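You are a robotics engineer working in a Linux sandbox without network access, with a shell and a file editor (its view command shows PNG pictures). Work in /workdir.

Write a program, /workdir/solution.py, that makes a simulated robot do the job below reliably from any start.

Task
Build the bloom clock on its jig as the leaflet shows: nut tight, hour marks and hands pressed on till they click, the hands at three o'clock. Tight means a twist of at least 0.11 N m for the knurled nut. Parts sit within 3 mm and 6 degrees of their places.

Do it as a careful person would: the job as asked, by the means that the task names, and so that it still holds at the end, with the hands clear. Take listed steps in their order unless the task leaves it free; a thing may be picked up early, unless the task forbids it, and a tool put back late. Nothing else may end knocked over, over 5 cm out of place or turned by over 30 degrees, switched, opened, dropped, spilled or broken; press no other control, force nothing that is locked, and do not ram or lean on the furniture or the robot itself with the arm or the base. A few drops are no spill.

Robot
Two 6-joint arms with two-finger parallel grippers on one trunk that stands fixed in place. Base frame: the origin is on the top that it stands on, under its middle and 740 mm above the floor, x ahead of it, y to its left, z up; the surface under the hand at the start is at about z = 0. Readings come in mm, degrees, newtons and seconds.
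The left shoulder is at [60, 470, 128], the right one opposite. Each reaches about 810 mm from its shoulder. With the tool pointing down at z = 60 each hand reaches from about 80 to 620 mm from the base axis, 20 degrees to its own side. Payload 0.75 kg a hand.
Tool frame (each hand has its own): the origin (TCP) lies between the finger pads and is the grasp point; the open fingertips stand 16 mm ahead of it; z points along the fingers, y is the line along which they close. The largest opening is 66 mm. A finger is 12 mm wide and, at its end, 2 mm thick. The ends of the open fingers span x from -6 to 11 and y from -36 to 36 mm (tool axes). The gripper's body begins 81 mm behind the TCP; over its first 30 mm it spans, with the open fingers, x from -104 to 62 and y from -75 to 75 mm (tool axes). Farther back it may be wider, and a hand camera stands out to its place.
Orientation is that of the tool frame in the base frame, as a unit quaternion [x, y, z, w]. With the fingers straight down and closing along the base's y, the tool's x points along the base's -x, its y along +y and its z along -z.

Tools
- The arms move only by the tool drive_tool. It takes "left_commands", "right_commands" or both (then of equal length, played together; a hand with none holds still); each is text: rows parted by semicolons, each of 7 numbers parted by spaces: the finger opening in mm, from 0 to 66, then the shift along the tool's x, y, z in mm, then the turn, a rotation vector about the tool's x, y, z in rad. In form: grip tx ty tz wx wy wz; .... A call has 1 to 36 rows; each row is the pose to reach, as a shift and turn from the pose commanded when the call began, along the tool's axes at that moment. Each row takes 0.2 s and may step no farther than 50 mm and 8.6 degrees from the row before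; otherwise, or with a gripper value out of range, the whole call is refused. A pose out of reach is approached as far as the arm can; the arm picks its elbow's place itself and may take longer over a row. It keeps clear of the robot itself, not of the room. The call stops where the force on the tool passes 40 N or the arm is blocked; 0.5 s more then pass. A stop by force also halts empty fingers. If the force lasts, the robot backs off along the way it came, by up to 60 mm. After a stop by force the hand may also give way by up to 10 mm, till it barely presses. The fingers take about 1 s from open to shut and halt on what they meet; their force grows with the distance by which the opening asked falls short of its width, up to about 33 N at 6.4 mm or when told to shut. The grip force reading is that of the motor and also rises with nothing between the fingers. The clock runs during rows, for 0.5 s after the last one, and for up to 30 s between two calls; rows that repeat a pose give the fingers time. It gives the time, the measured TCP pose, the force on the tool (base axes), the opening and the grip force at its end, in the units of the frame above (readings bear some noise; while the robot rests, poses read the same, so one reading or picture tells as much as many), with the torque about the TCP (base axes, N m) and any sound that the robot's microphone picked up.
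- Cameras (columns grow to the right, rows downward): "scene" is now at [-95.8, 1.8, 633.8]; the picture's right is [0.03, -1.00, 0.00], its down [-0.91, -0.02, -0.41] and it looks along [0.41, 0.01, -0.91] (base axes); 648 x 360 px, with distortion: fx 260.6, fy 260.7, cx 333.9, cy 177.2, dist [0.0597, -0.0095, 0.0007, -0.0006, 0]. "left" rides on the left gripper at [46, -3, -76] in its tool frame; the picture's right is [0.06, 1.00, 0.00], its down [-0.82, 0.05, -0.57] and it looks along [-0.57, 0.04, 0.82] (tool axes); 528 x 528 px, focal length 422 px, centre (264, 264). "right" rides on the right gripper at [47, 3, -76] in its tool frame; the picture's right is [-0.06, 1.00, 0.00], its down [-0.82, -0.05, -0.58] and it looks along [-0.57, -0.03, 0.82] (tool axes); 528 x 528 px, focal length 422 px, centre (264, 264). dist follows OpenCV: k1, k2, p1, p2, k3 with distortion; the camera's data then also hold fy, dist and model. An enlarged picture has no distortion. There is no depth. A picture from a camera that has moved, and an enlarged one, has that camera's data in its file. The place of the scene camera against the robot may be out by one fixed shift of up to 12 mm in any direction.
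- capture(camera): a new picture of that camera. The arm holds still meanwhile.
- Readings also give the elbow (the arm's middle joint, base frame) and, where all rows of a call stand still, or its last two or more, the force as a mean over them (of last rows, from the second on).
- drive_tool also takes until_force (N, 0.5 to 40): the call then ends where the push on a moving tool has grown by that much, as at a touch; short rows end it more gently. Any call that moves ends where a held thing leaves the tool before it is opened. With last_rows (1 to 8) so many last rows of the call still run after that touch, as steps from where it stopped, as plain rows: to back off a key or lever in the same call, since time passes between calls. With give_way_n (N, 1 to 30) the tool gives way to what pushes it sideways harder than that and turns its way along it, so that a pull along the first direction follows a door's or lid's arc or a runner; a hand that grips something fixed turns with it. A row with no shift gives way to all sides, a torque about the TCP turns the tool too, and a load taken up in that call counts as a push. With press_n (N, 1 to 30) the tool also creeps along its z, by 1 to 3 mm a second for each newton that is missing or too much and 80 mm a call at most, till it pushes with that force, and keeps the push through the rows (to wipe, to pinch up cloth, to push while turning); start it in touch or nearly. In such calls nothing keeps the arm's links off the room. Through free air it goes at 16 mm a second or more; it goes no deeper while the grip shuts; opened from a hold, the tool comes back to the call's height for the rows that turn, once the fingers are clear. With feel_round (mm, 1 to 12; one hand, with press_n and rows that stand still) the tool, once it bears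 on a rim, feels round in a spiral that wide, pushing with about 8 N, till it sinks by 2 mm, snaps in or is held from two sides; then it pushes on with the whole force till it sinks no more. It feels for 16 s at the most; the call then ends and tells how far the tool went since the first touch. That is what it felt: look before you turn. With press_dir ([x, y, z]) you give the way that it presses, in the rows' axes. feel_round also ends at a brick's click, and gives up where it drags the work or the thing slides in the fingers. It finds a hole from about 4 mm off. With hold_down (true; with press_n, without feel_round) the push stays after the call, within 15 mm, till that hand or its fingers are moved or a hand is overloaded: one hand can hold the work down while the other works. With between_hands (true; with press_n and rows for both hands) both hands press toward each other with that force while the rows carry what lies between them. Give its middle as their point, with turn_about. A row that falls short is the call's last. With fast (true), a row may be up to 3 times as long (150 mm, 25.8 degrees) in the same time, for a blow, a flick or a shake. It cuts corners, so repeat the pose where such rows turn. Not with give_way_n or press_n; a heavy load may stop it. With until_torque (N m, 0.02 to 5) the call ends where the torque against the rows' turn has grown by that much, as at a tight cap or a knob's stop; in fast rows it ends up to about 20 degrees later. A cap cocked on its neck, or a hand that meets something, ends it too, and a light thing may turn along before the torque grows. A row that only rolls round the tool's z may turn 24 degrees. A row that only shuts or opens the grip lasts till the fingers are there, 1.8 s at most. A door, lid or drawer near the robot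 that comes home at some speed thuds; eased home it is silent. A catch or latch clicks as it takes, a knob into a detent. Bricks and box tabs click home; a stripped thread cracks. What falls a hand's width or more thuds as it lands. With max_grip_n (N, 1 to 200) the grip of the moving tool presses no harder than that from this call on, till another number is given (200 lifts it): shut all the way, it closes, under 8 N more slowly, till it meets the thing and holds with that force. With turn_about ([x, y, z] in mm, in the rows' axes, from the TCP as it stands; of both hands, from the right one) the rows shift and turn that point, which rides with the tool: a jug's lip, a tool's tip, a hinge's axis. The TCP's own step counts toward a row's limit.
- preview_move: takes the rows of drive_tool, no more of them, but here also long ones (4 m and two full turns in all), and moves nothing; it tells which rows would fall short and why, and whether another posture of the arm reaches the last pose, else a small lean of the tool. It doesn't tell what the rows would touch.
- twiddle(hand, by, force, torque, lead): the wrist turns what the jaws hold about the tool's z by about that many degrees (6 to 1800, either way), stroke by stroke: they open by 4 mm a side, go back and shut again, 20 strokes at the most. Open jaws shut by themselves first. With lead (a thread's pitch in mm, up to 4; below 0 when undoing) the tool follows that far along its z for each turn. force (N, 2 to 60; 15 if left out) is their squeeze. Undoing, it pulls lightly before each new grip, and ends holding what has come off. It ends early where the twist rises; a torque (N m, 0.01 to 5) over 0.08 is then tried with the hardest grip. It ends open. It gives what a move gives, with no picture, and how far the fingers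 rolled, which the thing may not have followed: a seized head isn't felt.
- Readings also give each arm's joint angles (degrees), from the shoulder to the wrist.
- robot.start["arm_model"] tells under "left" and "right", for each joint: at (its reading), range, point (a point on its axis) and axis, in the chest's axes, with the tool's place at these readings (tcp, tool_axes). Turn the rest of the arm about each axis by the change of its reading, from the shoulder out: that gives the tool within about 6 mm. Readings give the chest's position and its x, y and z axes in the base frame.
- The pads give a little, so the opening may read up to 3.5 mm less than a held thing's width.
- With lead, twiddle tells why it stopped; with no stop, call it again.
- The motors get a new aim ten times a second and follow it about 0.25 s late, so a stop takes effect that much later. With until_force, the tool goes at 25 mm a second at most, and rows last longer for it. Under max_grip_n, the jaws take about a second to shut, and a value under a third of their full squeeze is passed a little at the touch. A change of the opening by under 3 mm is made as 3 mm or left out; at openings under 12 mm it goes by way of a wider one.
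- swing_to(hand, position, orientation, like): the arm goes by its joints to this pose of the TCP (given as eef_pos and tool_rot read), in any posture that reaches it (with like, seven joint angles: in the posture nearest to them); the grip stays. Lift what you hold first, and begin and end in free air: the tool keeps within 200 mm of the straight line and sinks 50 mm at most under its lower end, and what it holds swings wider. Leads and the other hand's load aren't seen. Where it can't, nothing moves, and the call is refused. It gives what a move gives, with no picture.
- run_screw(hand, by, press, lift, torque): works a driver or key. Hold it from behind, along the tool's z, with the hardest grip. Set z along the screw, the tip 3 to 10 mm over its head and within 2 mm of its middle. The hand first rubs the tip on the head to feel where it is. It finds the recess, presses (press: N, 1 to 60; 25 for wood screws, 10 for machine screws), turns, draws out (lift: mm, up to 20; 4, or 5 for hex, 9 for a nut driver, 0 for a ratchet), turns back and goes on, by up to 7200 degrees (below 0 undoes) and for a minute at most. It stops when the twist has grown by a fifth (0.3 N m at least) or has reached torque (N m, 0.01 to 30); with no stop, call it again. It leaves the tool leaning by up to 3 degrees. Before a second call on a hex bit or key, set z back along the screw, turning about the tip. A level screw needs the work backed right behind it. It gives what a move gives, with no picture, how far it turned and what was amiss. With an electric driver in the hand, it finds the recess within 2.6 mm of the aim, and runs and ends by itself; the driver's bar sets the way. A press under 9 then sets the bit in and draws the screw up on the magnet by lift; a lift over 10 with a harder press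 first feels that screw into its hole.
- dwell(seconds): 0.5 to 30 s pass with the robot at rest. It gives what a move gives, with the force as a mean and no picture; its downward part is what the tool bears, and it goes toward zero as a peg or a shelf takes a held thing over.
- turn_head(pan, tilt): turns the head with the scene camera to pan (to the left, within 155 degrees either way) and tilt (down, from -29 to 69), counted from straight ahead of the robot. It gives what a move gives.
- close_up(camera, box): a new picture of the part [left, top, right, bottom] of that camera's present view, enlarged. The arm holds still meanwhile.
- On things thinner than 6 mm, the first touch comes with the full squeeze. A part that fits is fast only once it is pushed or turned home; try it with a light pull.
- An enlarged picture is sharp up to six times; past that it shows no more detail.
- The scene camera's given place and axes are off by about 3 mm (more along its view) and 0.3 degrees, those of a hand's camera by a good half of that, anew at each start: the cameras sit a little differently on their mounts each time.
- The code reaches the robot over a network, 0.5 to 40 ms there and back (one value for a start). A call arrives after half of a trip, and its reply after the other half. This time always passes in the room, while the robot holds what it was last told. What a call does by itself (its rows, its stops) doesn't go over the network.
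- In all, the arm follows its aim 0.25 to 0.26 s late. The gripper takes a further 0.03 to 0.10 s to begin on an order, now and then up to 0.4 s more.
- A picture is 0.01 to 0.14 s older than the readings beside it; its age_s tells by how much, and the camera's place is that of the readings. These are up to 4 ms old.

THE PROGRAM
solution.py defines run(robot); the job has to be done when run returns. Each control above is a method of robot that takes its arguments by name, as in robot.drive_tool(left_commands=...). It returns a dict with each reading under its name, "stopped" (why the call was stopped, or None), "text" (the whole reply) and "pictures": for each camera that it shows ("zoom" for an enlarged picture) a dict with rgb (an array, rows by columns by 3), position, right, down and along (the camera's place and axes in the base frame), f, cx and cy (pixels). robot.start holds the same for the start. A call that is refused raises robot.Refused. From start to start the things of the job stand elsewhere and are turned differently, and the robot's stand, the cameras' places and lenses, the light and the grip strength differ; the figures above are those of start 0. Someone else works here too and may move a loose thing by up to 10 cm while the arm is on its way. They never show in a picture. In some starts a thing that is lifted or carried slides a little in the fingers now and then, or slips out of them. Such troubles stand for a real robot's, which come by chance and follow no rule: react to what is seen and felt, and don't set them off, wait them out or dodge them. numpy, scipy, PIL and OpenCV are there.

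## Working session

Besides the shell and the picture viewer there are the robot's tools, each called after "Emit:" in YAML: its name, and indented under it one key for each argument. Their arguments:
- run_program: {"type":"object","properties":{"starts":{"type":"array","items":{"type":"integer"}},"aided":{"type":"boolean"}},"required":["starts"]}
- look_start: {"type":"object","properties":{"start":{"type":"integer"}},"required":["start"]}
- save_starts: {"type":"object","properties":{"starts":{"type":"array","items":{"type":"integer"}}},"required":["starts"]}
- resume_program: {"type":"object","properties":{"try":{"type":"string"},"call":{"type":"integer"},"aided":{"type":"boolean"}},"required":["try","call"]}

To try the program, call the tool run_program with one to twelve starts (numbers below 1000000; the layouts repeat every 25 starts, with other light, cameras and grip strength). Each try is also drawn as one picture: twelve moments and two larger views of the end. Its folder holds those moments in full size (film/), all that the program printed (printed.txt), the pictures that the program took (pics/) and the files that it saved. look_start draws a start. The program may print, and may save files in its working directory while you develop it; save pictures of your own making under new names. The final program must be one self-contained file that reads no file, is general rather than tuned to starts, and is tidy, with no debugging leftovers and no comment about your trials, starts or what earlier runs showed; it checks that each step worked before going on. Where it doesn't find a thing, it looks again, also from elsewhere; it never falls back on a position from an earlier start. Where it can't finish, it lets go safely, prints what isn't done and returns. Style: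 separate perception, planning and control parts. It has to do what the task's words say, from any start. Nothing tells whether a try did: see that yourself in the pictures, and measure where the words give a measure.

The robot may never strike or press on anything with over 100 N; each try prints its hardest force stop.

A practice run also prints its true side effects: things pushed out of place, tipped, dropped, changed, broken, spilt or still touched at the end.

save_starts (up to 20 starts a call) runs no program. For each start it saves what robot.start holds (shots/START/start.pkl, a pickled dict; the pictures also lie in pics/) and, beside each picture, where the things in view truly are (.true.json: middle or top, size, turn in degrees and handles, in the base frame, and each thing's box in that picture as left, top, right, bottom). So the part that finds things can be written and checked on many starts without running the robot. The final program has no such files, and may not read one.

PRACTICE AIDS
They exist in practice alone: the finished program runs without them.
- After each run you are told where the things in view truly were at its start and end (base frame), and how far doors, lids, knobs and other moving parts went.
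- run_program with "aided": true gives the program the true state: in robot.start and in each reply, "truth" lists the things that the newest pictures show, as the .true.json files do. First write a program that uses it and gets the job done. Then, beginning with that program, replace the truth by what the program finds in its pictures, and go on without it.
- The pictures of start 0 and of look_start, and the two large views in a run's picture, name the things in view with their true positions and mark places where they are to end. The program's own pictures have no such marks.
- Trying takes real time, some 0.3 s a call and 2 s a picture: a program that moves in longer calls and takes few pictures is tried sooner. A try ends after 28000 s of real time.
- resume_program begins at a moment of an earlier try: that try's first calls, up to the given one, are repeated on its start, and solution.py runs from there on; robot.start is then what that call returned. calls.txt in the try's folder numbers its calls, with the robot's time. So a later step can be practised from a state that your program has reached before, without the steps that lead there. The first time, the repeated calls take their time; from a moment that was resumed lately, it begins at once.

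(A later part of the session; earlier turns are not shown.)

```bash
cd /workdir; cat src/q_hand.py
```

```text
# ======================================================================================
# Control: taking and placing parts with one hand
# ======================================================================================

class Hand:
    """Picks parts up and sets them down, measuring them with its own camera on the way."""

    def __init__(self, rig, side):
        self.rig, self.side, self.arm, self.bench = rig, side, rig.arms[side], rig.bench
        self.held = None

    @property
    def part(self):
        """The held part in the base frame."""
        return Part(self.held.kind, self.arm.tool @ self.held.frame)

    def hold(self, part):
        self.held = squared(Part(part.kind, inverse(self.arm.tool) @ part.frame))

    def height_over(self, seat):
        return self.part.frame[2, 3] - seat[2, 3]

    def travel(self, joints):
        self.rig.make_way(self.arm)
        self.rig.travel(self.arm, joints, self.held)

    def close_view(self, point, radius):
        view = self.rig.cameras.close(self.side, point, radius)
        for body in bodies_of(self.held.kind) if self.held is not None else ():
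            view.cover(apply(self.part.frame, body))
        return view

    def look_past(self, point, radius, locate):
        """Locates something round a point beyond the held part; where it does not show, the hand looks from elsewhere."""
        arm = self.arm
        for tool in peeks(arm.tool, point):
            with suppress(Trouble):
                return locate(self.close_view(point, radius))
            joints = posture(arm.base, tool)
            if joints is not None and clearance(self.bench.solids(), arm.base, joints, arm.opening, self.held, 5) > 3:
                self.travel(joints)
                self.measure_held()
        return locate(self.close_view(point, radius))

    def view_of(self, part, spare):
        centre = centre_of(part)
        return self.rig.cameras.close(self.side, centre, np.linalg.norm(corners_of(part) - centre, axis=1).max() + spare)

    def come_to(self, tool, opening):
        """Brings the hand to a pose; tells whether there is a way."""
        self.arm.grip = opening
        try:
            self.travel(posture(self.arm.base, tool))
        except NoWay:
            return False
        return True

    def look_at(self, point, distance, avoid=(), best_pitch=0):
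        """Brings the camera to where it sees a point; tells whether there is such a place."""
        looks = (tool for _, tool in plan_looks(self.bench.solids(), self.arm.base, point, distance, 50, avoid, best_pitch))
        return any(self.come_to(tool, 50.0) for tool in islice(filter(self.arm.reaches, looks), 3))

    def examine(self, part):
        """How a loose part lies, as seen from near by; None if it is not made out. What is fitted does not count."""
        sights, views, found = [], [], None
        while found is None and len(views) < 2 and self.look_at(centre_of(part), 185, sights):
            sights.append(self.arm.tool[:3, :3] @ SIGHT)
            views.append(self.view_of(part, 12))
            for other in self.bench.fitted:
                if other.kind in MARKS and flat_distance(middle_of(other), middle_of(part)) < 60:
                    views[-1].paint_over(corners_of(other), (100, 100, 100), int(views[-1].scale(middle_of(other))))
            found = measure_loose(views, part)
            trace("examine", views[-1], found, part=part)
        return None if found is None or self.bench.is_fitted(found) else found

    def pick(self, part, grasps):
        """Takes a part by the first of some grasps that can be had, and lifts it clear; tells whether there was one."""
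        arm = self.arm
        grasps = islice((grasp for _, grasp in grasps if arm.reaches(part.frame @ grasp.tool)), 3)
        grasp = next((grasp for grasp in grasps if self.come_to(backed(part.frame @ grasp.tool, HOVER), grasp.opening)), None)
        if grasp is None:
            return False
        view = self.view_of(part, 6)
        seen = measure_again(view, part)
        trace("hover", view, seen, part=part, lean=angle_between(arm.tool[:3, 2], -UP), pitch=angle_between(grasp.tool[:3, 2], -UP))
        self.bench.replace(part, None)
        if seen is None:
            raise Trouble(f"the {part.kind} is no longer where it was")
        tool = seen.frame @ grasp.tool
        arm.slide(backed(tool, 3))
        arm.settle(FINGERTIPS, apply(tool, FINGERTIPS), 0.45, (-0.7, 0.7), tool[:3, 2])
        self.hold(seen)
        arm.set_grip(0, GRIPS[part.kind].squeeze)
        trace("gripped", None, None, opening=arm.opening, off=apply(inverse(tool) @ arm.tool, FINGERTIPS) - FINGERTIPS)
        arm.slide(lifted(arm.base, arm.tool))
        return True

    def measure_held(self):
        """Finds out how the part lies between the fingers; tells whether that is about as was thought."""
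        part = self.part
        if not -4.5 < self.arm.opening - width_of(self.held) < 2:
            raise Trouble(f"the {part.kind} is not between the fingers")
        view = self.view_of(part, 8)
        seen = measure_in_fingers(view, part, self.arm.tool[:3, 1])
        trace("held", view, seen, part=part)
        if seen is None:
            raise Trouble(f"the {part.kind} has slipped")
        self.hold(seen)
        change = inverse(part.frame) @ self.part.frame
        return np.linalg.norm(change[:3, 3]) < 2 and turn_size(change) < 4

    def seat_among(self, seats):
        """The best of some seats for the part as it is held, if it can be brought to any."""
        return plan_seating(self.bench.solids(), self.arm.base, self.held, seats, 0.8)[1]

    def hover(self, seats):
        """Carries the part to over the best of some seats, and tells which that is."""
        seat = self.seat_among(seats)
        if seat is None:
            raise Trouble(f"the {self.held.kind} can't be brought to its place as it is held")
        self.travel(posture(self.arm.base, hover_over(seat @ inverse(self.held.frame), GATES[self.held.kind][0][0] + 14)))
        return seat

    def set_down(self, seats):
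        """Lays the part on the table."""
        seat = self.hover(seats)
        with suppress(Trouble):
            self.measure_held()
        self.arm.slide(shifted(seat @ inverse(self.held.frame), 4 * UP))
        self.arm.sink(max(self.height_over(seat), 0))
        part = self.let_go()
        self.bench.loose.append(resting(part.kind, middle_of(part), 0, part.frame[:3, :3]))

    def lower(self, seat):
        """Threads the part into or onto what takes it, and lets it down as far as it goes without force."""
        arm, kind = self.arm, self.held.kind
        # What the camera judges least well is how far away a thing is, so further tries aim beyond and short.
        for beyond in (0.0, 0.6, -0.6):
            goal = shifted(seat, beyond * unit(arm.tool[:3, :3] @ SIGHT * [1, 1, 0]))
            for height, within in GATES[kind]:
                if self.height_over(seat) > height or height == GATES[kind][-1][0]:
                    arm.slide(shifted(goal @ inverse(self.held.frame), (height + 3) * UP))
                    arm.settle(self.held.frame[:3, 3], goal[:3, 3] + height * UP, within, (0.6, 6))
            if self.ease_in(seat):
                return
            arm.slide(shifted(arm.tool, 4 * UP))
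            if not self.measure_held():
                break
        raise Trouble(f"the {kind} does not go into its place")

    def ease_in(self, seat):
        """Lets the part down by short steps, and shakes it where it sticks; tells whether it has gone in."""
        kind, shakes = self.held.kind, [0.9, 0.5]
        gate, rest, clicks = GATES[kind][-1][0], LOOSE_HEIGHT[kind], self.rig.link.clicks
        for _ in range(10):
            before = self.height_over(seat)
            step = before - max(min(before, gate) - 5, rest - 1.5)
            self.arm.sink(step)
            trace("sunk", None, None, off=self.part.frame[:3, 3] - seat[:3, 3])
            if kind in PRESSED and self.rig.link.clicks > clicks:
                return True
            if flat_distance(self.part.frame[:3, 3], seat[:3, 3]) > 2.2:
                return False
            if self.height_over(seat) < rest + 1.3:
                return True
            if self.height_over(seat) > before - step + 2.2:
                if not shakes:
                    break
                self.arm.shake(shakes.pop())
        return kind in PRESSED and self.height_over(seat) < gate - 2.4

    def press_in(self, seat, clicks):
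        """Presses the held part down, no harder than it takes to hear one more click than so many.

        A clock hand can't be turned once it has clicked, so it is pressed only while the fingers hold it true.
        """
        kind = self.held.kind
        for force in (10, 15, 20):
            if self.rig.link.clicks > clicks or kind in BLADE_LENGTH and self.height_over(seat) < -1:
                return
            if kind in BLADE_LENGTH:
                self.measure_held()
                if off_the_hour(self.part, seat) > 2:
                    raise Trouble(f"the {kind} has turned in the fingers")
            self.arm.push(self.held.frame[:3, 3], force, 2.0)

    def tap(self, part, clicks):
        """Presses with the fingertips on the top of a part that is not held."""
        arm, top = self.arm, apply(part.frame, height_of(part.kind) * UP)
        arm.grip = 7.0 if part.kind in BORE else 2.0
        tool = plan_tap(self.bench.solids(self.bench.fitted[-1:]), arm.base, top, arm.grip)
        self.travel(posture(arm.base, shifted(tool, HOVER * UP)))
        arm.slide(shifted(tool, 4 * UP))
        arm.settle(FINGER_CORNER, top, 0.5, (0.6, 8))
        arm.sink(apply(arm.tool, FINGER_CORNER)[2] - top[2] + 1)
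        trace("tap", None, None, off=apply(arm.tool, FINGER_CORNER) - top, opening=arm.opening)
        for force in (15, 22, 28):
            if self.rig.link.clicks <= clicks:
                arm.push(FINGER_CORNER, force, 2.0)
        arm.slide(shifted(arm.tool, HOVER * UP))

    def see_seated(self, part):
        """A part that should be in its seat, as it is seen from near by; None if it is not there."""
        sights, seen = [], None
        while seen is None and len(sights) < 3 and self.look_at(middle_of(part), 170, sights):
            sights.append(self.arm.tool[:3, :3] @ SIGHT)
            view = self.view_of(part, 8)
            seen = measure_seated(view, part)
            trace("seated", view, seen, part=part)
        return seen

    def let_go(self, pressed=False):
        """Opens the fingers and draws back; gives the part as it was left.

        A part that is pressed in is let go while the hand still bears on it, so that it is not pulled out again.
        """
        part, width, self.held = self.part, width_of(self.held), None
        if not pressed:
            self.arm.relax()
        self.arm.set_grip(min(max(self.arm.opening, width) + RELEASE, WIDE_OPEN))
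        self.draw_back()
        return part

    def stand_over(self, nut, roll):
        """Brings the open fingers, straight down, to over the nut."""
        arm, point = self.arm, nut.frame[:3, 3]
        joints = posture(arm.base, pose(point + (HOVER + FINGERTIP_Z) * UP, tool_turn(heading(point - arm.base[:3, 3]))))
        arm.grip = GRIPS["nut"].width + RELEASE
        self.travel(joints if joints is None else np.r_[joints[:5], roll])

    def draw_back(self):
        self.arm.slide(backed(self.arm.tool, HOVER))

    def grip_nut(self, nut, roll):
        """Takes hold of the nut on its thread, with the wrist at a roll; gives the nut as it is seen."""
        arm = self.arm
        arm.roll_to(roll)
        view = self.view_of(nut, 6)
        seen = measure_part(view, [nut], 4, 1.0, held=True)
        trace("nut", view, seen, part=nut)
        if seen is None:
            raise Trouble("the nut is not to be seen on its thread")
        tips = seen.frame[:3, 3] + 3.5 * UP
        if np.linalg.norm(apply(arm.tool, FINGERTIP_Z * UP) - tips) > 5:
            arm.slide(pose(tips + (FINGERTIP_Z + 2) * UP, arm.tool[:3, :3]))
        arm.settle(FINGERTIP_Z * UP, tips, 0.5, (-0.8, 0.8), UP)
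        arm.set_grip(0)
        return seen

    def turn_nut(self, nut, seat):
        """Gives the nut one stroke, and gives it and whether it is tight.

        If it stops low on its thread, it is on the face and gets the final twist; if high, it binds and is turned back.
        """
        arm, tight = self.arm, False
        nut = self.grip_nut(nut, -150)
        place, (*stance, begun) = arm.tool[:3, 3], arm.joints
        arm.drive([arm.bearing_down(1.5)])
        try:
            arm.roll_to(150, until_torque=0.07)
        except Stopped:
            # A hand that gives way after a stop takes the clock along, which then has to be set back.
            if np.linalg.norm(arm.tool[:3, 3] - place) > 2.5:
                arm.follow([np.r_[stance, arm.joints[5]]], 3)
                trace("set back", None, None, off=arm.tool[:3, 3] - place)
            height = nut.frame[2, 3] - seat[2, 3] - (arm.joints[5] - begun) / 360 * THREAD_PITCH
            trace("met", None, None, h=height)
            if height < LOOSE_HEIGHT["nut"] / 2:
                arm.drive([arm.bearing_down(1.0)])
                tight = arm.twist(NUT_TWIST) > 0.85 * NUT_TWIST
            else:
                arm.roll_to(max(arm.aim[5] - 120, -165))
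        return self.release_nut(nut, arm.joints[5] - begun), tight

    def undo_nut(self, nut):
        """Undoes the nut by half a turn, and gives it as it then sits."""
        nut = self.grip_nut(nut, 90)
        self.arm.roll_to(-90)
        return self.release_nut(nut, -180)

    def release_nut(self, nut, turned):
        self.arm.relax()
        self.arm.set_grip(GRIPS["nut"].width + RELEASE)
        return Part("nut", shifted(nut.frame, -turned / 360 * THREAD_PITCH * UP))

    def recover(self):
        """Gets clear after a mishap, and finds out whether anything is still between the fingers."""
        arm = self.arm
        if self.held is None and arm.grip == 0:
            arm.set_grip(min(arm.opening + RELEASE + 3, WIDE_OPEN))
        if arm.tool[2, 3] < 150:
            arm.follow([raised(arm.base, arm.joints, arm.tool[2, 3] + 45)], 10)
        if self.held is not None and arm.opening < 2:
            self.held = None
            arm.set_grip(30)
```

```bash
cd /workdir; cat src/m_arm.py src/n_cameras.py src/b_dims.py
```

```text
# ======================================================================================
# Control: one arm
# ======================================================================================

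class Link:
    """Passes calls on to the robot, and counts the clicks that it hears; the pop of a part that comes out undoes one."""

    def __init__(self, robot):
        self.robot, self.start, self.clicks = robot, robot.start, 0

    def call(self, name, **arguments):
        try:
            reply = getattr(self.robot, name)(**arguments)
        except self.robot.Refused as refusal:
            raise Trouble(f"the robot refused a call: {refusal}") from None
        sounds = " ".join(line for line in reply["text"].splitlines() if "heard" in line)
        self.clicks += sounds.count("snap") + sounds.count("click") - sounds.count("pop")
        return reply


class Arm:
    """Drives one arm in true coordinates, allowing for its joints' offsets, sag, friction and softness."""

    STIFFNESS = np.array([2.9, 4.6, 6.0, 0.95, 2.15, 0.25])  # N m for each degree that a joint trails its aim
    SAG = np.array([0, 1.67, 0.81, 4.25, 1.17, 0])  # degrees for each metre of lever
    FRICTION = np.array([0.13, 0.41, 0.39, 0.15, 0.21, 0.14])  # degrees that a moving joint trails by
    LOAD_FRICTION = np.array([0, 0.84, 0, 0, 0, 0])  # and so many more for each metre of lever

    def __init__(self, link, side):
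        self.link, self.side = link, side
        self.stated_base = self.base = pose(SHOULDER[side])
        self.offsets = np.zeros(6)
        self.take(link.start)
        self.aim = self.read.copy()
        self.grip = WIDE_OPEN
        self.sticking = np.zeros((2, 6))  # degrees by which each joint has turned out to stick beyond that, either way

    def take(self, reply):
        self.reply = reply
        self.stated = pose(reply[self.side + "_eef_pos"], Rotation.from_quat(reply[self.side + "_tool_rot"]).as_matrix())
        self.read = joints_for(self.stated_base, self.stated)
        self.opening = reply[self.side + "_opening"]

    @property
    def joints(self):
        return self.read + self.offsets

    @property
    def tool(self):
        return tool_pose(self.base, self.joints)

    def aim_for(self, joints, sense=0):
        """The aim that holds true joint angles, or that just brings each joint there in a sense (-1, 0 or 1)."""
        lever = levers(self.base, joints)
        return joints - self.offsets - self.SAG * lever + sense * (self.FRICTION + self.LOAD_FRICTION * np.abs(lever))

    def bias_for(self, joints, point, force):
        """What has to be added to the aim, in a posture, for a point of the tool frame to push with a force."""
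        return joint_torques(self.base, joints, apply(tool_pose(self.base, joints), point), force) / self.STIFFNESS

    def rates(self, point):
        """How a point that rides with the hand moves for a degree of each joint, one row for each."""
        points, axes = joint_axes(self.base, self.joints)
        return np.radians(np.cross(axes, point - points))

    def rows(self, aims):
        back, rows = inverse(tool_pose(self.stated_base, self.aim)), []
        for aim in aims:
            step = back @ tool_pose(self.stated_base, aim)
            rows.append(" ".join(f"{value:.6f}" for value in (self.grip, *step[:3, 3], *np.radians(turn_vector(step[:3, :3])))))
        return "; ".join(rows)

    def reaches(self, tool):
        """Whether the robot lets the hand come to a pose along its axis, with a little to spare; it may not, near its own base."""
        if flat_distance(tool[:3, 3], self.base[:3, 3]) > 260:
            return True
        tool = shifted(tool, 3 * unit((self.base - tool)[:3, 3] * [1, 1, 0]) - 2 * UP)
        way = [joints_for(self.base, backed(tool, distance)) for distance in (2 * HOVER, HOVER, 0)]
        aims = [*np.linspace(self.aim, self.aim_for(raised(self.base, way[0], 200)), 6), *map(self.aim_for, way)]
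        return f" {len(aims)} (row" not in self.link.call("preview_move", **{self.side + "_commands": self.rows(aims)})["text"]

    def drive(self, aims, **options):
        drive_together({self: aims}, **options)

    def rest(self):
        """Makes the place where the arm is its aim, whatever it was told before."""
        self.aim = self.aim_for(self.joints)
        goal = tool_pose(self.stated_base, self.aim)
        self.take(self.link.call("swing_to", hand=self.side, position=goal[:3, 3].tolist(),
                                 orientation=Rotation.from_matrix(goal[:3, :3]).as_quat().tolist(),
                                 like=np.insert(self.aim * JOINT_SENSE[self.side], 2, 0).tolist()))

    def aims_through(self, postures, start=None):
        """Aims that bring the arm through postures, one for each row, and leave it at ease in the last."""
        steps = np.diff([self.joints if start is None else start, *postures], axis=0)
        aims = [self.aim_for(joints, np.clip(step / 0.01, -1, 1)) for joints, step in zip(postures, steps)]
        return aims + aims[-1:] + [self.aim_for(postures[-1])]

    def follow(self, way, stride=42.0):
        """Goes by its joints through some postures, starting and stopping gently at each."""
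        postures = []
        for start, end in zip([self.joints, *way], way):
            length, turn = leg_size(self.base, start, end)
            postures += [start + share * (end - start) for share in gentle_shares(max(length / stride, turn / 7.0))]
        self.drive(self.aims_through(postures))

    def slide(self, goal, stride=8.0):
        """Takes the tool straight to a pose."""
        self.drive(self.aims_through(plan_slide(self.base, self.tool, goal, stride)))

    def jog(self, change, point):
        """Turns some joints by a little and keeps the others still; learns from where a point of the tool frame gets to."""
        before, sense = apply(self.tool, point), np.sign(change)
        goal, turned = self.joints + change, np.flatnonzero(change)
        entries = (sense[turned] > 0).astype(int), turned
        urge = np.zeros(6)
        urge[turned] = sense[turned] * self.sticking[entries]
        self.drive([self.aim_for(goal, sense) + urge] * 2 + [self.aim_for(goal) + urge / 2])
        rates = self.rates(before)[turned]
        lacking = change[turned] - np.linalg.lstsq(rates.T, apply(self.tool, point) - before, rcond=None)[0]
        self.sticking[entries] = np.clip(self.sticking[entries] + 0.6 * sense[turned] * lacking, -0.1, 0.35)

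    def settle(self, point, target, within, short, way=None):
        """Brings a point of the tool frame onto a line through a target, and between two distances short of it.

        Unless another way is given, the line is that along which the shoulder alone moves the point.
        """
        middle, slack = np.mean(short), np.ptp(short) / 2
        for attempt in range(18):
            here = apply(self.tool, point)
            rates = self.rates(here)
            line = unit(rates[1] if way is None else way)
            along = (target - here) @ line - middle
            aside = target - here - (along + middle) * line
            ease = 1 + max(0, attempt - 5) / 10
            along *= abs(along) > slack * ease
            if np.linalg.norm(aside) < within * ease and not along:
                return
            if attempt == 8:
                self.rest()
                continue
            change = np.array([0, along / (rates[1] @ line), 0, 0, 0, 0])
            rates -= np.outer(rates @ line, line)
            self.jog(change + fewest_joints(rates, aside - change @ rates, 0.7 * within), point)
        raise Trouble("an arm does not come to rest where it should")

    def sink(self, depth):
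        """Lowers the hand by the shoulder alone; it bears on what it meets with about 1 N for each mm that is left."""
        aims = [self.bearing_down(share * depth) for share in gentle_shares(depth / 3)]
        self.drive(aims + aims[-1:])

    def shake(self, radius):
        """Takes the hand twice round a small level circle while it bears down lightly."""
        fine = np.array([1, 0, 0, 1, 1, 0])
        turns = circle(radius, 0, 8)[:, :2] @ np.linalg.pinv(self.rates(self.tool[:3, 3])[:, :2] * fine[:, None])
        urge = self.FRICTION * np.clip((turns - np.roll(turns, 1, 0)) / 0.01, -1, 1)
        self.drive(list(self.bearing_down(1.5) + turns + urge) * 2 + [self.bearing_down(1.5)])

    def bearing_down(self, depth):
        """The aim at which the hand follows by so many mm if what it bears on gives way."""
        shoulder = np.eye(6)[1]
        return self.aim_for(self.joints - depth / self.rates(self.tool[:3, 3])[1, 2] * shoulder, shoulder)

    def relax(self):
        self.drive([self.aim_for(self.joints)])

    def push(self, point, force, depth):
        """Pushes down with a point of the tool frame, ever harder up to a force, and eases off."""
        base, bias = self.bearing_down(depth), self.bias_for(self.joints, point, -force * UP)
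        self.drive([base + share * bias for share in (0.2, 0.4, 0.6, 0.8, 1, 1, 1, 0.5, 0)])
        trace("push", None, None, force=force, F=self.reply[self.side + "_wrist_force"], p=apply(self.tool, point))

    def roll_to(self, angle, **options):
        """Rolls the hand about its own axis, to an angle of the last joint."""
        count = int(abs(angle - self.aim[5]) / (12 if options else 22)) + 1
        self.drive([np.r_[self.aim[:5], value] for value in np.linspace(self.aim[5], angle, count + 1)[1:]], **options)

    def twist(self, torque):
        """Rolls on by small steps till the hand twists this hard; gives the hardest twist that it felt."""
        felt = 0.0
        for _ in range(40):
            self.drive([self.aim + max(torque - felt, 0.08) / self.STIFFNESS[5] * np.eye(6)[5]] * 3)
            felt = max(felt, -np.dot(self.reply[self.side + "_ft_torque"], self.tool[:3, 2]))
            trace("twist", None, None, q=self.joints[5], tq=self.reply[self.side + "_ft_torque"])
            if felt >= torque:
                break
        return felt

    def set_grip(self, opening, squeeze=200):
        self.grip = opening
        self.drive([self.aim] * 2, max_grip_n=squeeze)


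def short_steps(aims):
    """The same aims for each arm, with more between them wherever a row would be too long."""
    lines = {arm: np.array([arm.aim, *rows]) for arm, rows in aims.items()}
    sizes = []
    for arm, line in lines.items():
        tools = [tool_pose(arm.stated_base, aim) for aim in line]
        steps = [inverse(before) @ after for before, after in zip(tools, tools[1:])]
        turns = np.where(np.abs(np.diff(line[:, :5], axis=0)).max(1) < 1e-9, 23.0, 8.2)
        sizes.append([max(np.linalg.norm(step[:3, 3]) / 48, turn_size(step) / most) for step, most in zip(steps, turns)])
    counts = np.max(sizes, 0).astype(int) + 1
    return {arm: [aim for before, after, count in zip(line, line[1:], counts) for aim in np.linspace(before, after, count + 1)[1:]]
            for arm, line in lines.items()}


def drive_together(aims, **options):
    """Sends joint aims, one for each row, to one arm or to both."""
    aims = short_steps(aims)
    link, count = next((arm.link, len(rows)) for arm, rows in aims.items())
    for first in range(0, count, 36):
        parts = {arm: rows[first:first + 36] for arm, rows in aims.items()}
        reply = link.call("drive_tool", **{arm.side + "_commands": arm.rows(rows) for arm, rows in parts.items()}, **options)
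        for arm, rows in parts.items():
            arm.take(reply)
            arm.aim = np.array(rows[-1])
        if reply["stopped"] or "out of reach" in reply["text"]:
            for arm in aims:
                arm.rest()
        if reply["stopped"]:
            raise Stopped(f"an arm was stopped: {reply['stopped']}")


# ======================================================================================
# Control: the cameras
# ======================================================================================

class Cameras:
    """Takes pictures, takes the colour cast out of them and gives them their true camera poses."""

    def __init__(self, link, arms, calibration):
        self.link, self.arms, self.calibration = link, arms, calibration
        self.last = dict(link.start["pictures"])
        self.casts = {name: table_colour(picture["rgb"]) for name, picture in self.last.items()}

    def view_of(self, name, picture):
        if name == "scene":
            view = View(picture, stated_frame(picture) @ self.calibration.mounts[name])
        else:
            arm = self.arms[name]
            view = View(picture, arm.tool @ self.calibration.mounts[name])
            for corners in finger_covers(arm.opening):
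                view.cover(apply(arm.tool, corners))
        view.rgb *= self.casts[name].mean() / self.casts[name]
        return view

    def whole(self, name):
        self.last[name] = self.link.call("capture", camera=name)["pictures"][name]
        return self.present(name)

    def present(self, name):
        """How a camera stands now, with its last whole picture."""
        return self.view_of(name, self.last[name])

    def enlarged(self, name, corner, size):
        box = [int(round(value)) for value in (*corner, *(corner + size))]
        return self.view_of(name, self.link.call("close_up", camera=name, box=box)["pictures"]["zoom"])

    def close(self, name, point, radius):
        """An enlarged picture of a ball round a point."""
        present = self.present(name)
        size = present.size * np.clip(2 * radius * present.scale(point) / present.size[1], 1 / 6, 1)
        return self.enlarged(name, np.clip(present.project(point) - size / 2, 0, present.size - size), size)

    def survey(self):
        """The whole bench from the scene camera, pieced together from enlarged pictures."""
        whole = self.whole("scene")
        places = box_skin((*BENCH_LOW, 0), (*BENCH_HIGH, 0), 20)
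        pixels = np.clip(whole.project(places), 1, whole.size - 1)
        size = whole.size * max(0.52 * whole.focal[0] / whole.size[0], 1 / 6)
        tiles = []
        for cell in np.unique((pixels - pixels.min(0)) // (size - 8), axis=0):
            tile = self.enlarged("scene", np.clip(pixels.min(0) + cell * (size - 8) - 4, 0, whole.size - size), size)
            grid = np.stack(np.meshgrid(*(np.arange(4.0, length - 4, 4) for length in tile.size)), -1)
            same = whole.sample(whole.rgb, whole.project(tile.eye + 500 * tile.ray(grid)))
            tile.rgb *= np.median(same / np.maximum(tile.sample(tile.rgb, grid), 1))
            tiles.append(tile)
        return overhead(tiles, BENCH_LOW, BENCH_HIGH, 1.5)
# ======================================================================================
# Dimensions of the robot and of the kit
# ======================================================================================

SHOULDER = {"left": np.array([60.0, 470.0, 128.0]), "right": np.array([60.0, -470.0, 128.0])}
JOINT_SENSE = {"left": np.array([-1, 1, 1, -1, 1, -1]), "right": np.ones(6)}
UPPER_ARM = np.array([59.55, 0.0, 300.0])
FOREARM = 300.0
WRIST_TO_TCP = 200.0
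# The ranges in which the joints are used; the elbow and the wrist always stay bent.
JOINT_LOW = np.array([-120, -90, 38, -110, 20, -172])
JOINT_HIGH = np.array([150, 66, 168, 110, 120, 172])
# The right elbow's joint has to stay on this side for the upper arm to be clear of the wall.
ELBOW_LEAST_Y = -502.0
WIDE_OPEN = 66.0
CAMERA_PLACE = {"left": np.array([46.44, -2.77, -76.1]), "right": np.array([46.44, 2.77, -76.1])}
FINGERTIP_Z = 16.0
FINGERTIPS, FINGER_CORNER = np.array([3.45, 0.0, FINGERTIP_Z]), np.array([-1.4, 0.0, FINGERTIP_Z])
# Sections of a finger: height over its end, least and most x, inner and outer y beyond half the opening.
FINGER = np.array([[0, -1.6, 8.5, -0.2, 1.2], [70, -28, 27, 7, 30], [92, -20, 20, 7, 30]])
# The rest of a hand as boxes in its tool frame: rail, camera, bracket, wrist.
HAND_BOXES = [((-42, -78, -105), (30, 78, -74)), ((20, -14, -102), (62, 14, -74)),
              ((-106, -31, -148), (-30, 31, -92)), ((-45, -33, -235), (35, 33, -100))]
LINK_RADIUS = 40.0
# Each arm stands on an eight-sided plate.
FOOT_HALF, FOOT_TOP, COLUMN_RADIUS, COLUMN_TOP = 101.0, 20.0, 80.0, 165.0

# The part of the table on which the kit may lie.
BENCH_LOW, BENCH_HIGH = np.array([-10.0, -660.0]), np.array([680.0, 350.0])
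LEAFLET_HALF_WIDTH, LEAFLET_HEIGHT, LEAFLET_LEAN = 215.0, 270.0, 33.0
BOARD_HALF, BOARD_TOP = (57.0, 92.5), 12.0
BOARD_POST = np.array([0.0, -74.5, 0.0])

# The jig's frame lies on the table under its middle, with x toward twelve o'clock.
JIG_RADIUS, JIG_TOP = 95.0, 12.0
JIG_SCREWS = np.array([[0, 62.1, 13.0], [0, -62.1, 13.0]])
POST_CIRCLE, POST_RADIUS, POST_TOP = 84.0, 5.0, 58.8
# The jig is screwed to the bench. In its frame: the wall, and the next work place with the corner of its leaflet.
WALL_Y, NEIGHBOUR_Y, NEIGHBOUR_LEAFLET = -541.0, 400.0, np.array([165.0, 455.0, 0.0])
NEST_OUTER, NEST_INNER, NEST_GAP, NEST_FLOOR, NEST_TOP = 33.9, 28.75, 14.2, 40.0, 48.5

FACE_RADIUS = 90.0
FACE_THICKNESS = 6.0
FACE_REST_RADIUS, FACE_REST_TOP = 48.0, 45.0
# The face's frame lies in its painted side, with x toward twelve o'clock.
HOUR_HOLES = np.array([[74 * np.cos(hour * np.pi / 6), -74 * np.sin(hour * np.pi / 6), 0] for hour in range(12)])
RING_RADII = {"large mark": (4.4, 6.0), "small mark": (2.9, 4.5)}
HOUR_SIZE = ["small mark" if hour % 3 else "large mark" for hour in range(12)]

# How pink the painting is near the rim, every half hour from twelve on, as on the leaflet.
PINKNESS = np.array([0, 0, 1, 1, 1, 1, 1, 8, 3, 3, 7, 9, 7, 0, 1, 0, 2, 4, 6, 3, 0, 1, 0, 0])

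# A part's frame lies in the middle of its foot, with z up its axis; a clock hand points along x.
Part = namedtuple("Part", "kind frame")
# The round pieces of each part, as (radius, height) of their edges from the foot up.
PIECES = {
    "small mark": [[(1.7, 0), (2.7, 1), (2.7, 5)], [(6.5, 5), (6.5, 12.8), (5.3, 14)]],
    "large mark": [[(3.2, 0), (4.2, 1), (4.2, 5)], [(9.5, 5), (9.5, 12.8), (8.3, 14)]],
    "washer": [[(12.7, 0), (13, 0.3), (13, 2.7), (12.7, 3)]],
    "nut": [[(10.5, 0), (11, 0.5), (11, 8.5), (10.5, 9)]],
    "hour hand": [[(6.97, 0), (6.97, 7.55), (6.53, 8)]],
    "minute hand": [[(6.97, 0), (6.97, 7.55), (6.53, 8)]],
    "movement": [[(4, 16), (4, 32.7), (3, 34.7)], [(2.5, 34.7), (2.5, 42.6), (1.9, 43.3)], [(1.5, 43.3), (1.5, 49.3), (0.9, 50)]],
}
BORE = {"washer": 4.45, "nut": 4.33, "hour hand": 2.69, "minute hand": 1.67}
NUT_COUNTERSINK = 5.39  # on its underside
BLADE_LENGTH = {"hour hand": 47.0, "minute hand": 66.0}
BLADE_HALF_WIDTH = {"hour hand": 5.45, "minute hand": 4.0}
KIT = {"movement": 1, "washer": 1, "nut": 1, "mark": 12, "hand": 2}
MARKS = ("small mark", "large mark")
ROUND = (*MARKS, "washer", "nut")
PRESSED = (*MARKS, *BLADE_LENGTH)
# Where a part is gripped: its width there, the height of that piece's middle, how far down the fingertips
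# may reach, and the squeeze.
Grip = namedtuple("Grip", "width middle lowest squeeze")
GRIPS = {"small mark": Grip(13, 9.5, 6.8, 200), "large mark": Grip(19, 9.5, 6.8, 200), "washer": Grip(26, 1.5, 0.7, 6),
         "nut": Grip(22, 4.5, 2.2, 200), "hour hand": Grip(14, 4, 2.6, 200), "minute hand": Grip(14, 4, 2.6, 200),
         "movement": Grip(8, 25, 20, 200)}
CASE_HALF, CASE_TOP = 28.0, 16.0
CASE_BOX = np.array([(-CASE_HALF, -CASE_HALF, 0), (CASE_HALF, CASE_HALF, CASE_TOP)])
MARK_PIN = 5.0
# The heights over its seat at which a part meets something that it has to slip into or onto, and how true it must be there.
GATES = {"small mark": [(5.0, 0.35)], "large mark": [(5.0, 0.35)], "movement": [(8.5, 0.35)], "washer": [(34.0, 1.0), (18.7, 0.4)],
         "nut": [(25.0, 1.0), (9.7, 0.4)], "hour hand": [(15.0, 0.6), (8.3, 0.3)], "minute hand": [(7.0, 0.3)]}
# How high over its seat a part comes to rest before it is pressed or screwed on.
LOOSE_HEIGHT = {"small mark": 1.0, "large mark": 1.0, "movement": 0.0, "washer": 0.0, "nut": 6.1, "hour hand": 1.0, "minute hand": 1.0}
# The heights of the seats over the movement's foot.
SEAT_HEIGHT = {"washer": 16.0, "nut": 25.0, "hour hand": 35.0, "minute hand": 43.3}
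FACE_HEIGHT = NEST_FLOOR + 25.0
NUT_TWIST, THREAD_PITCH = 0.22, 1.0
WASHER_REST = 21.0
```

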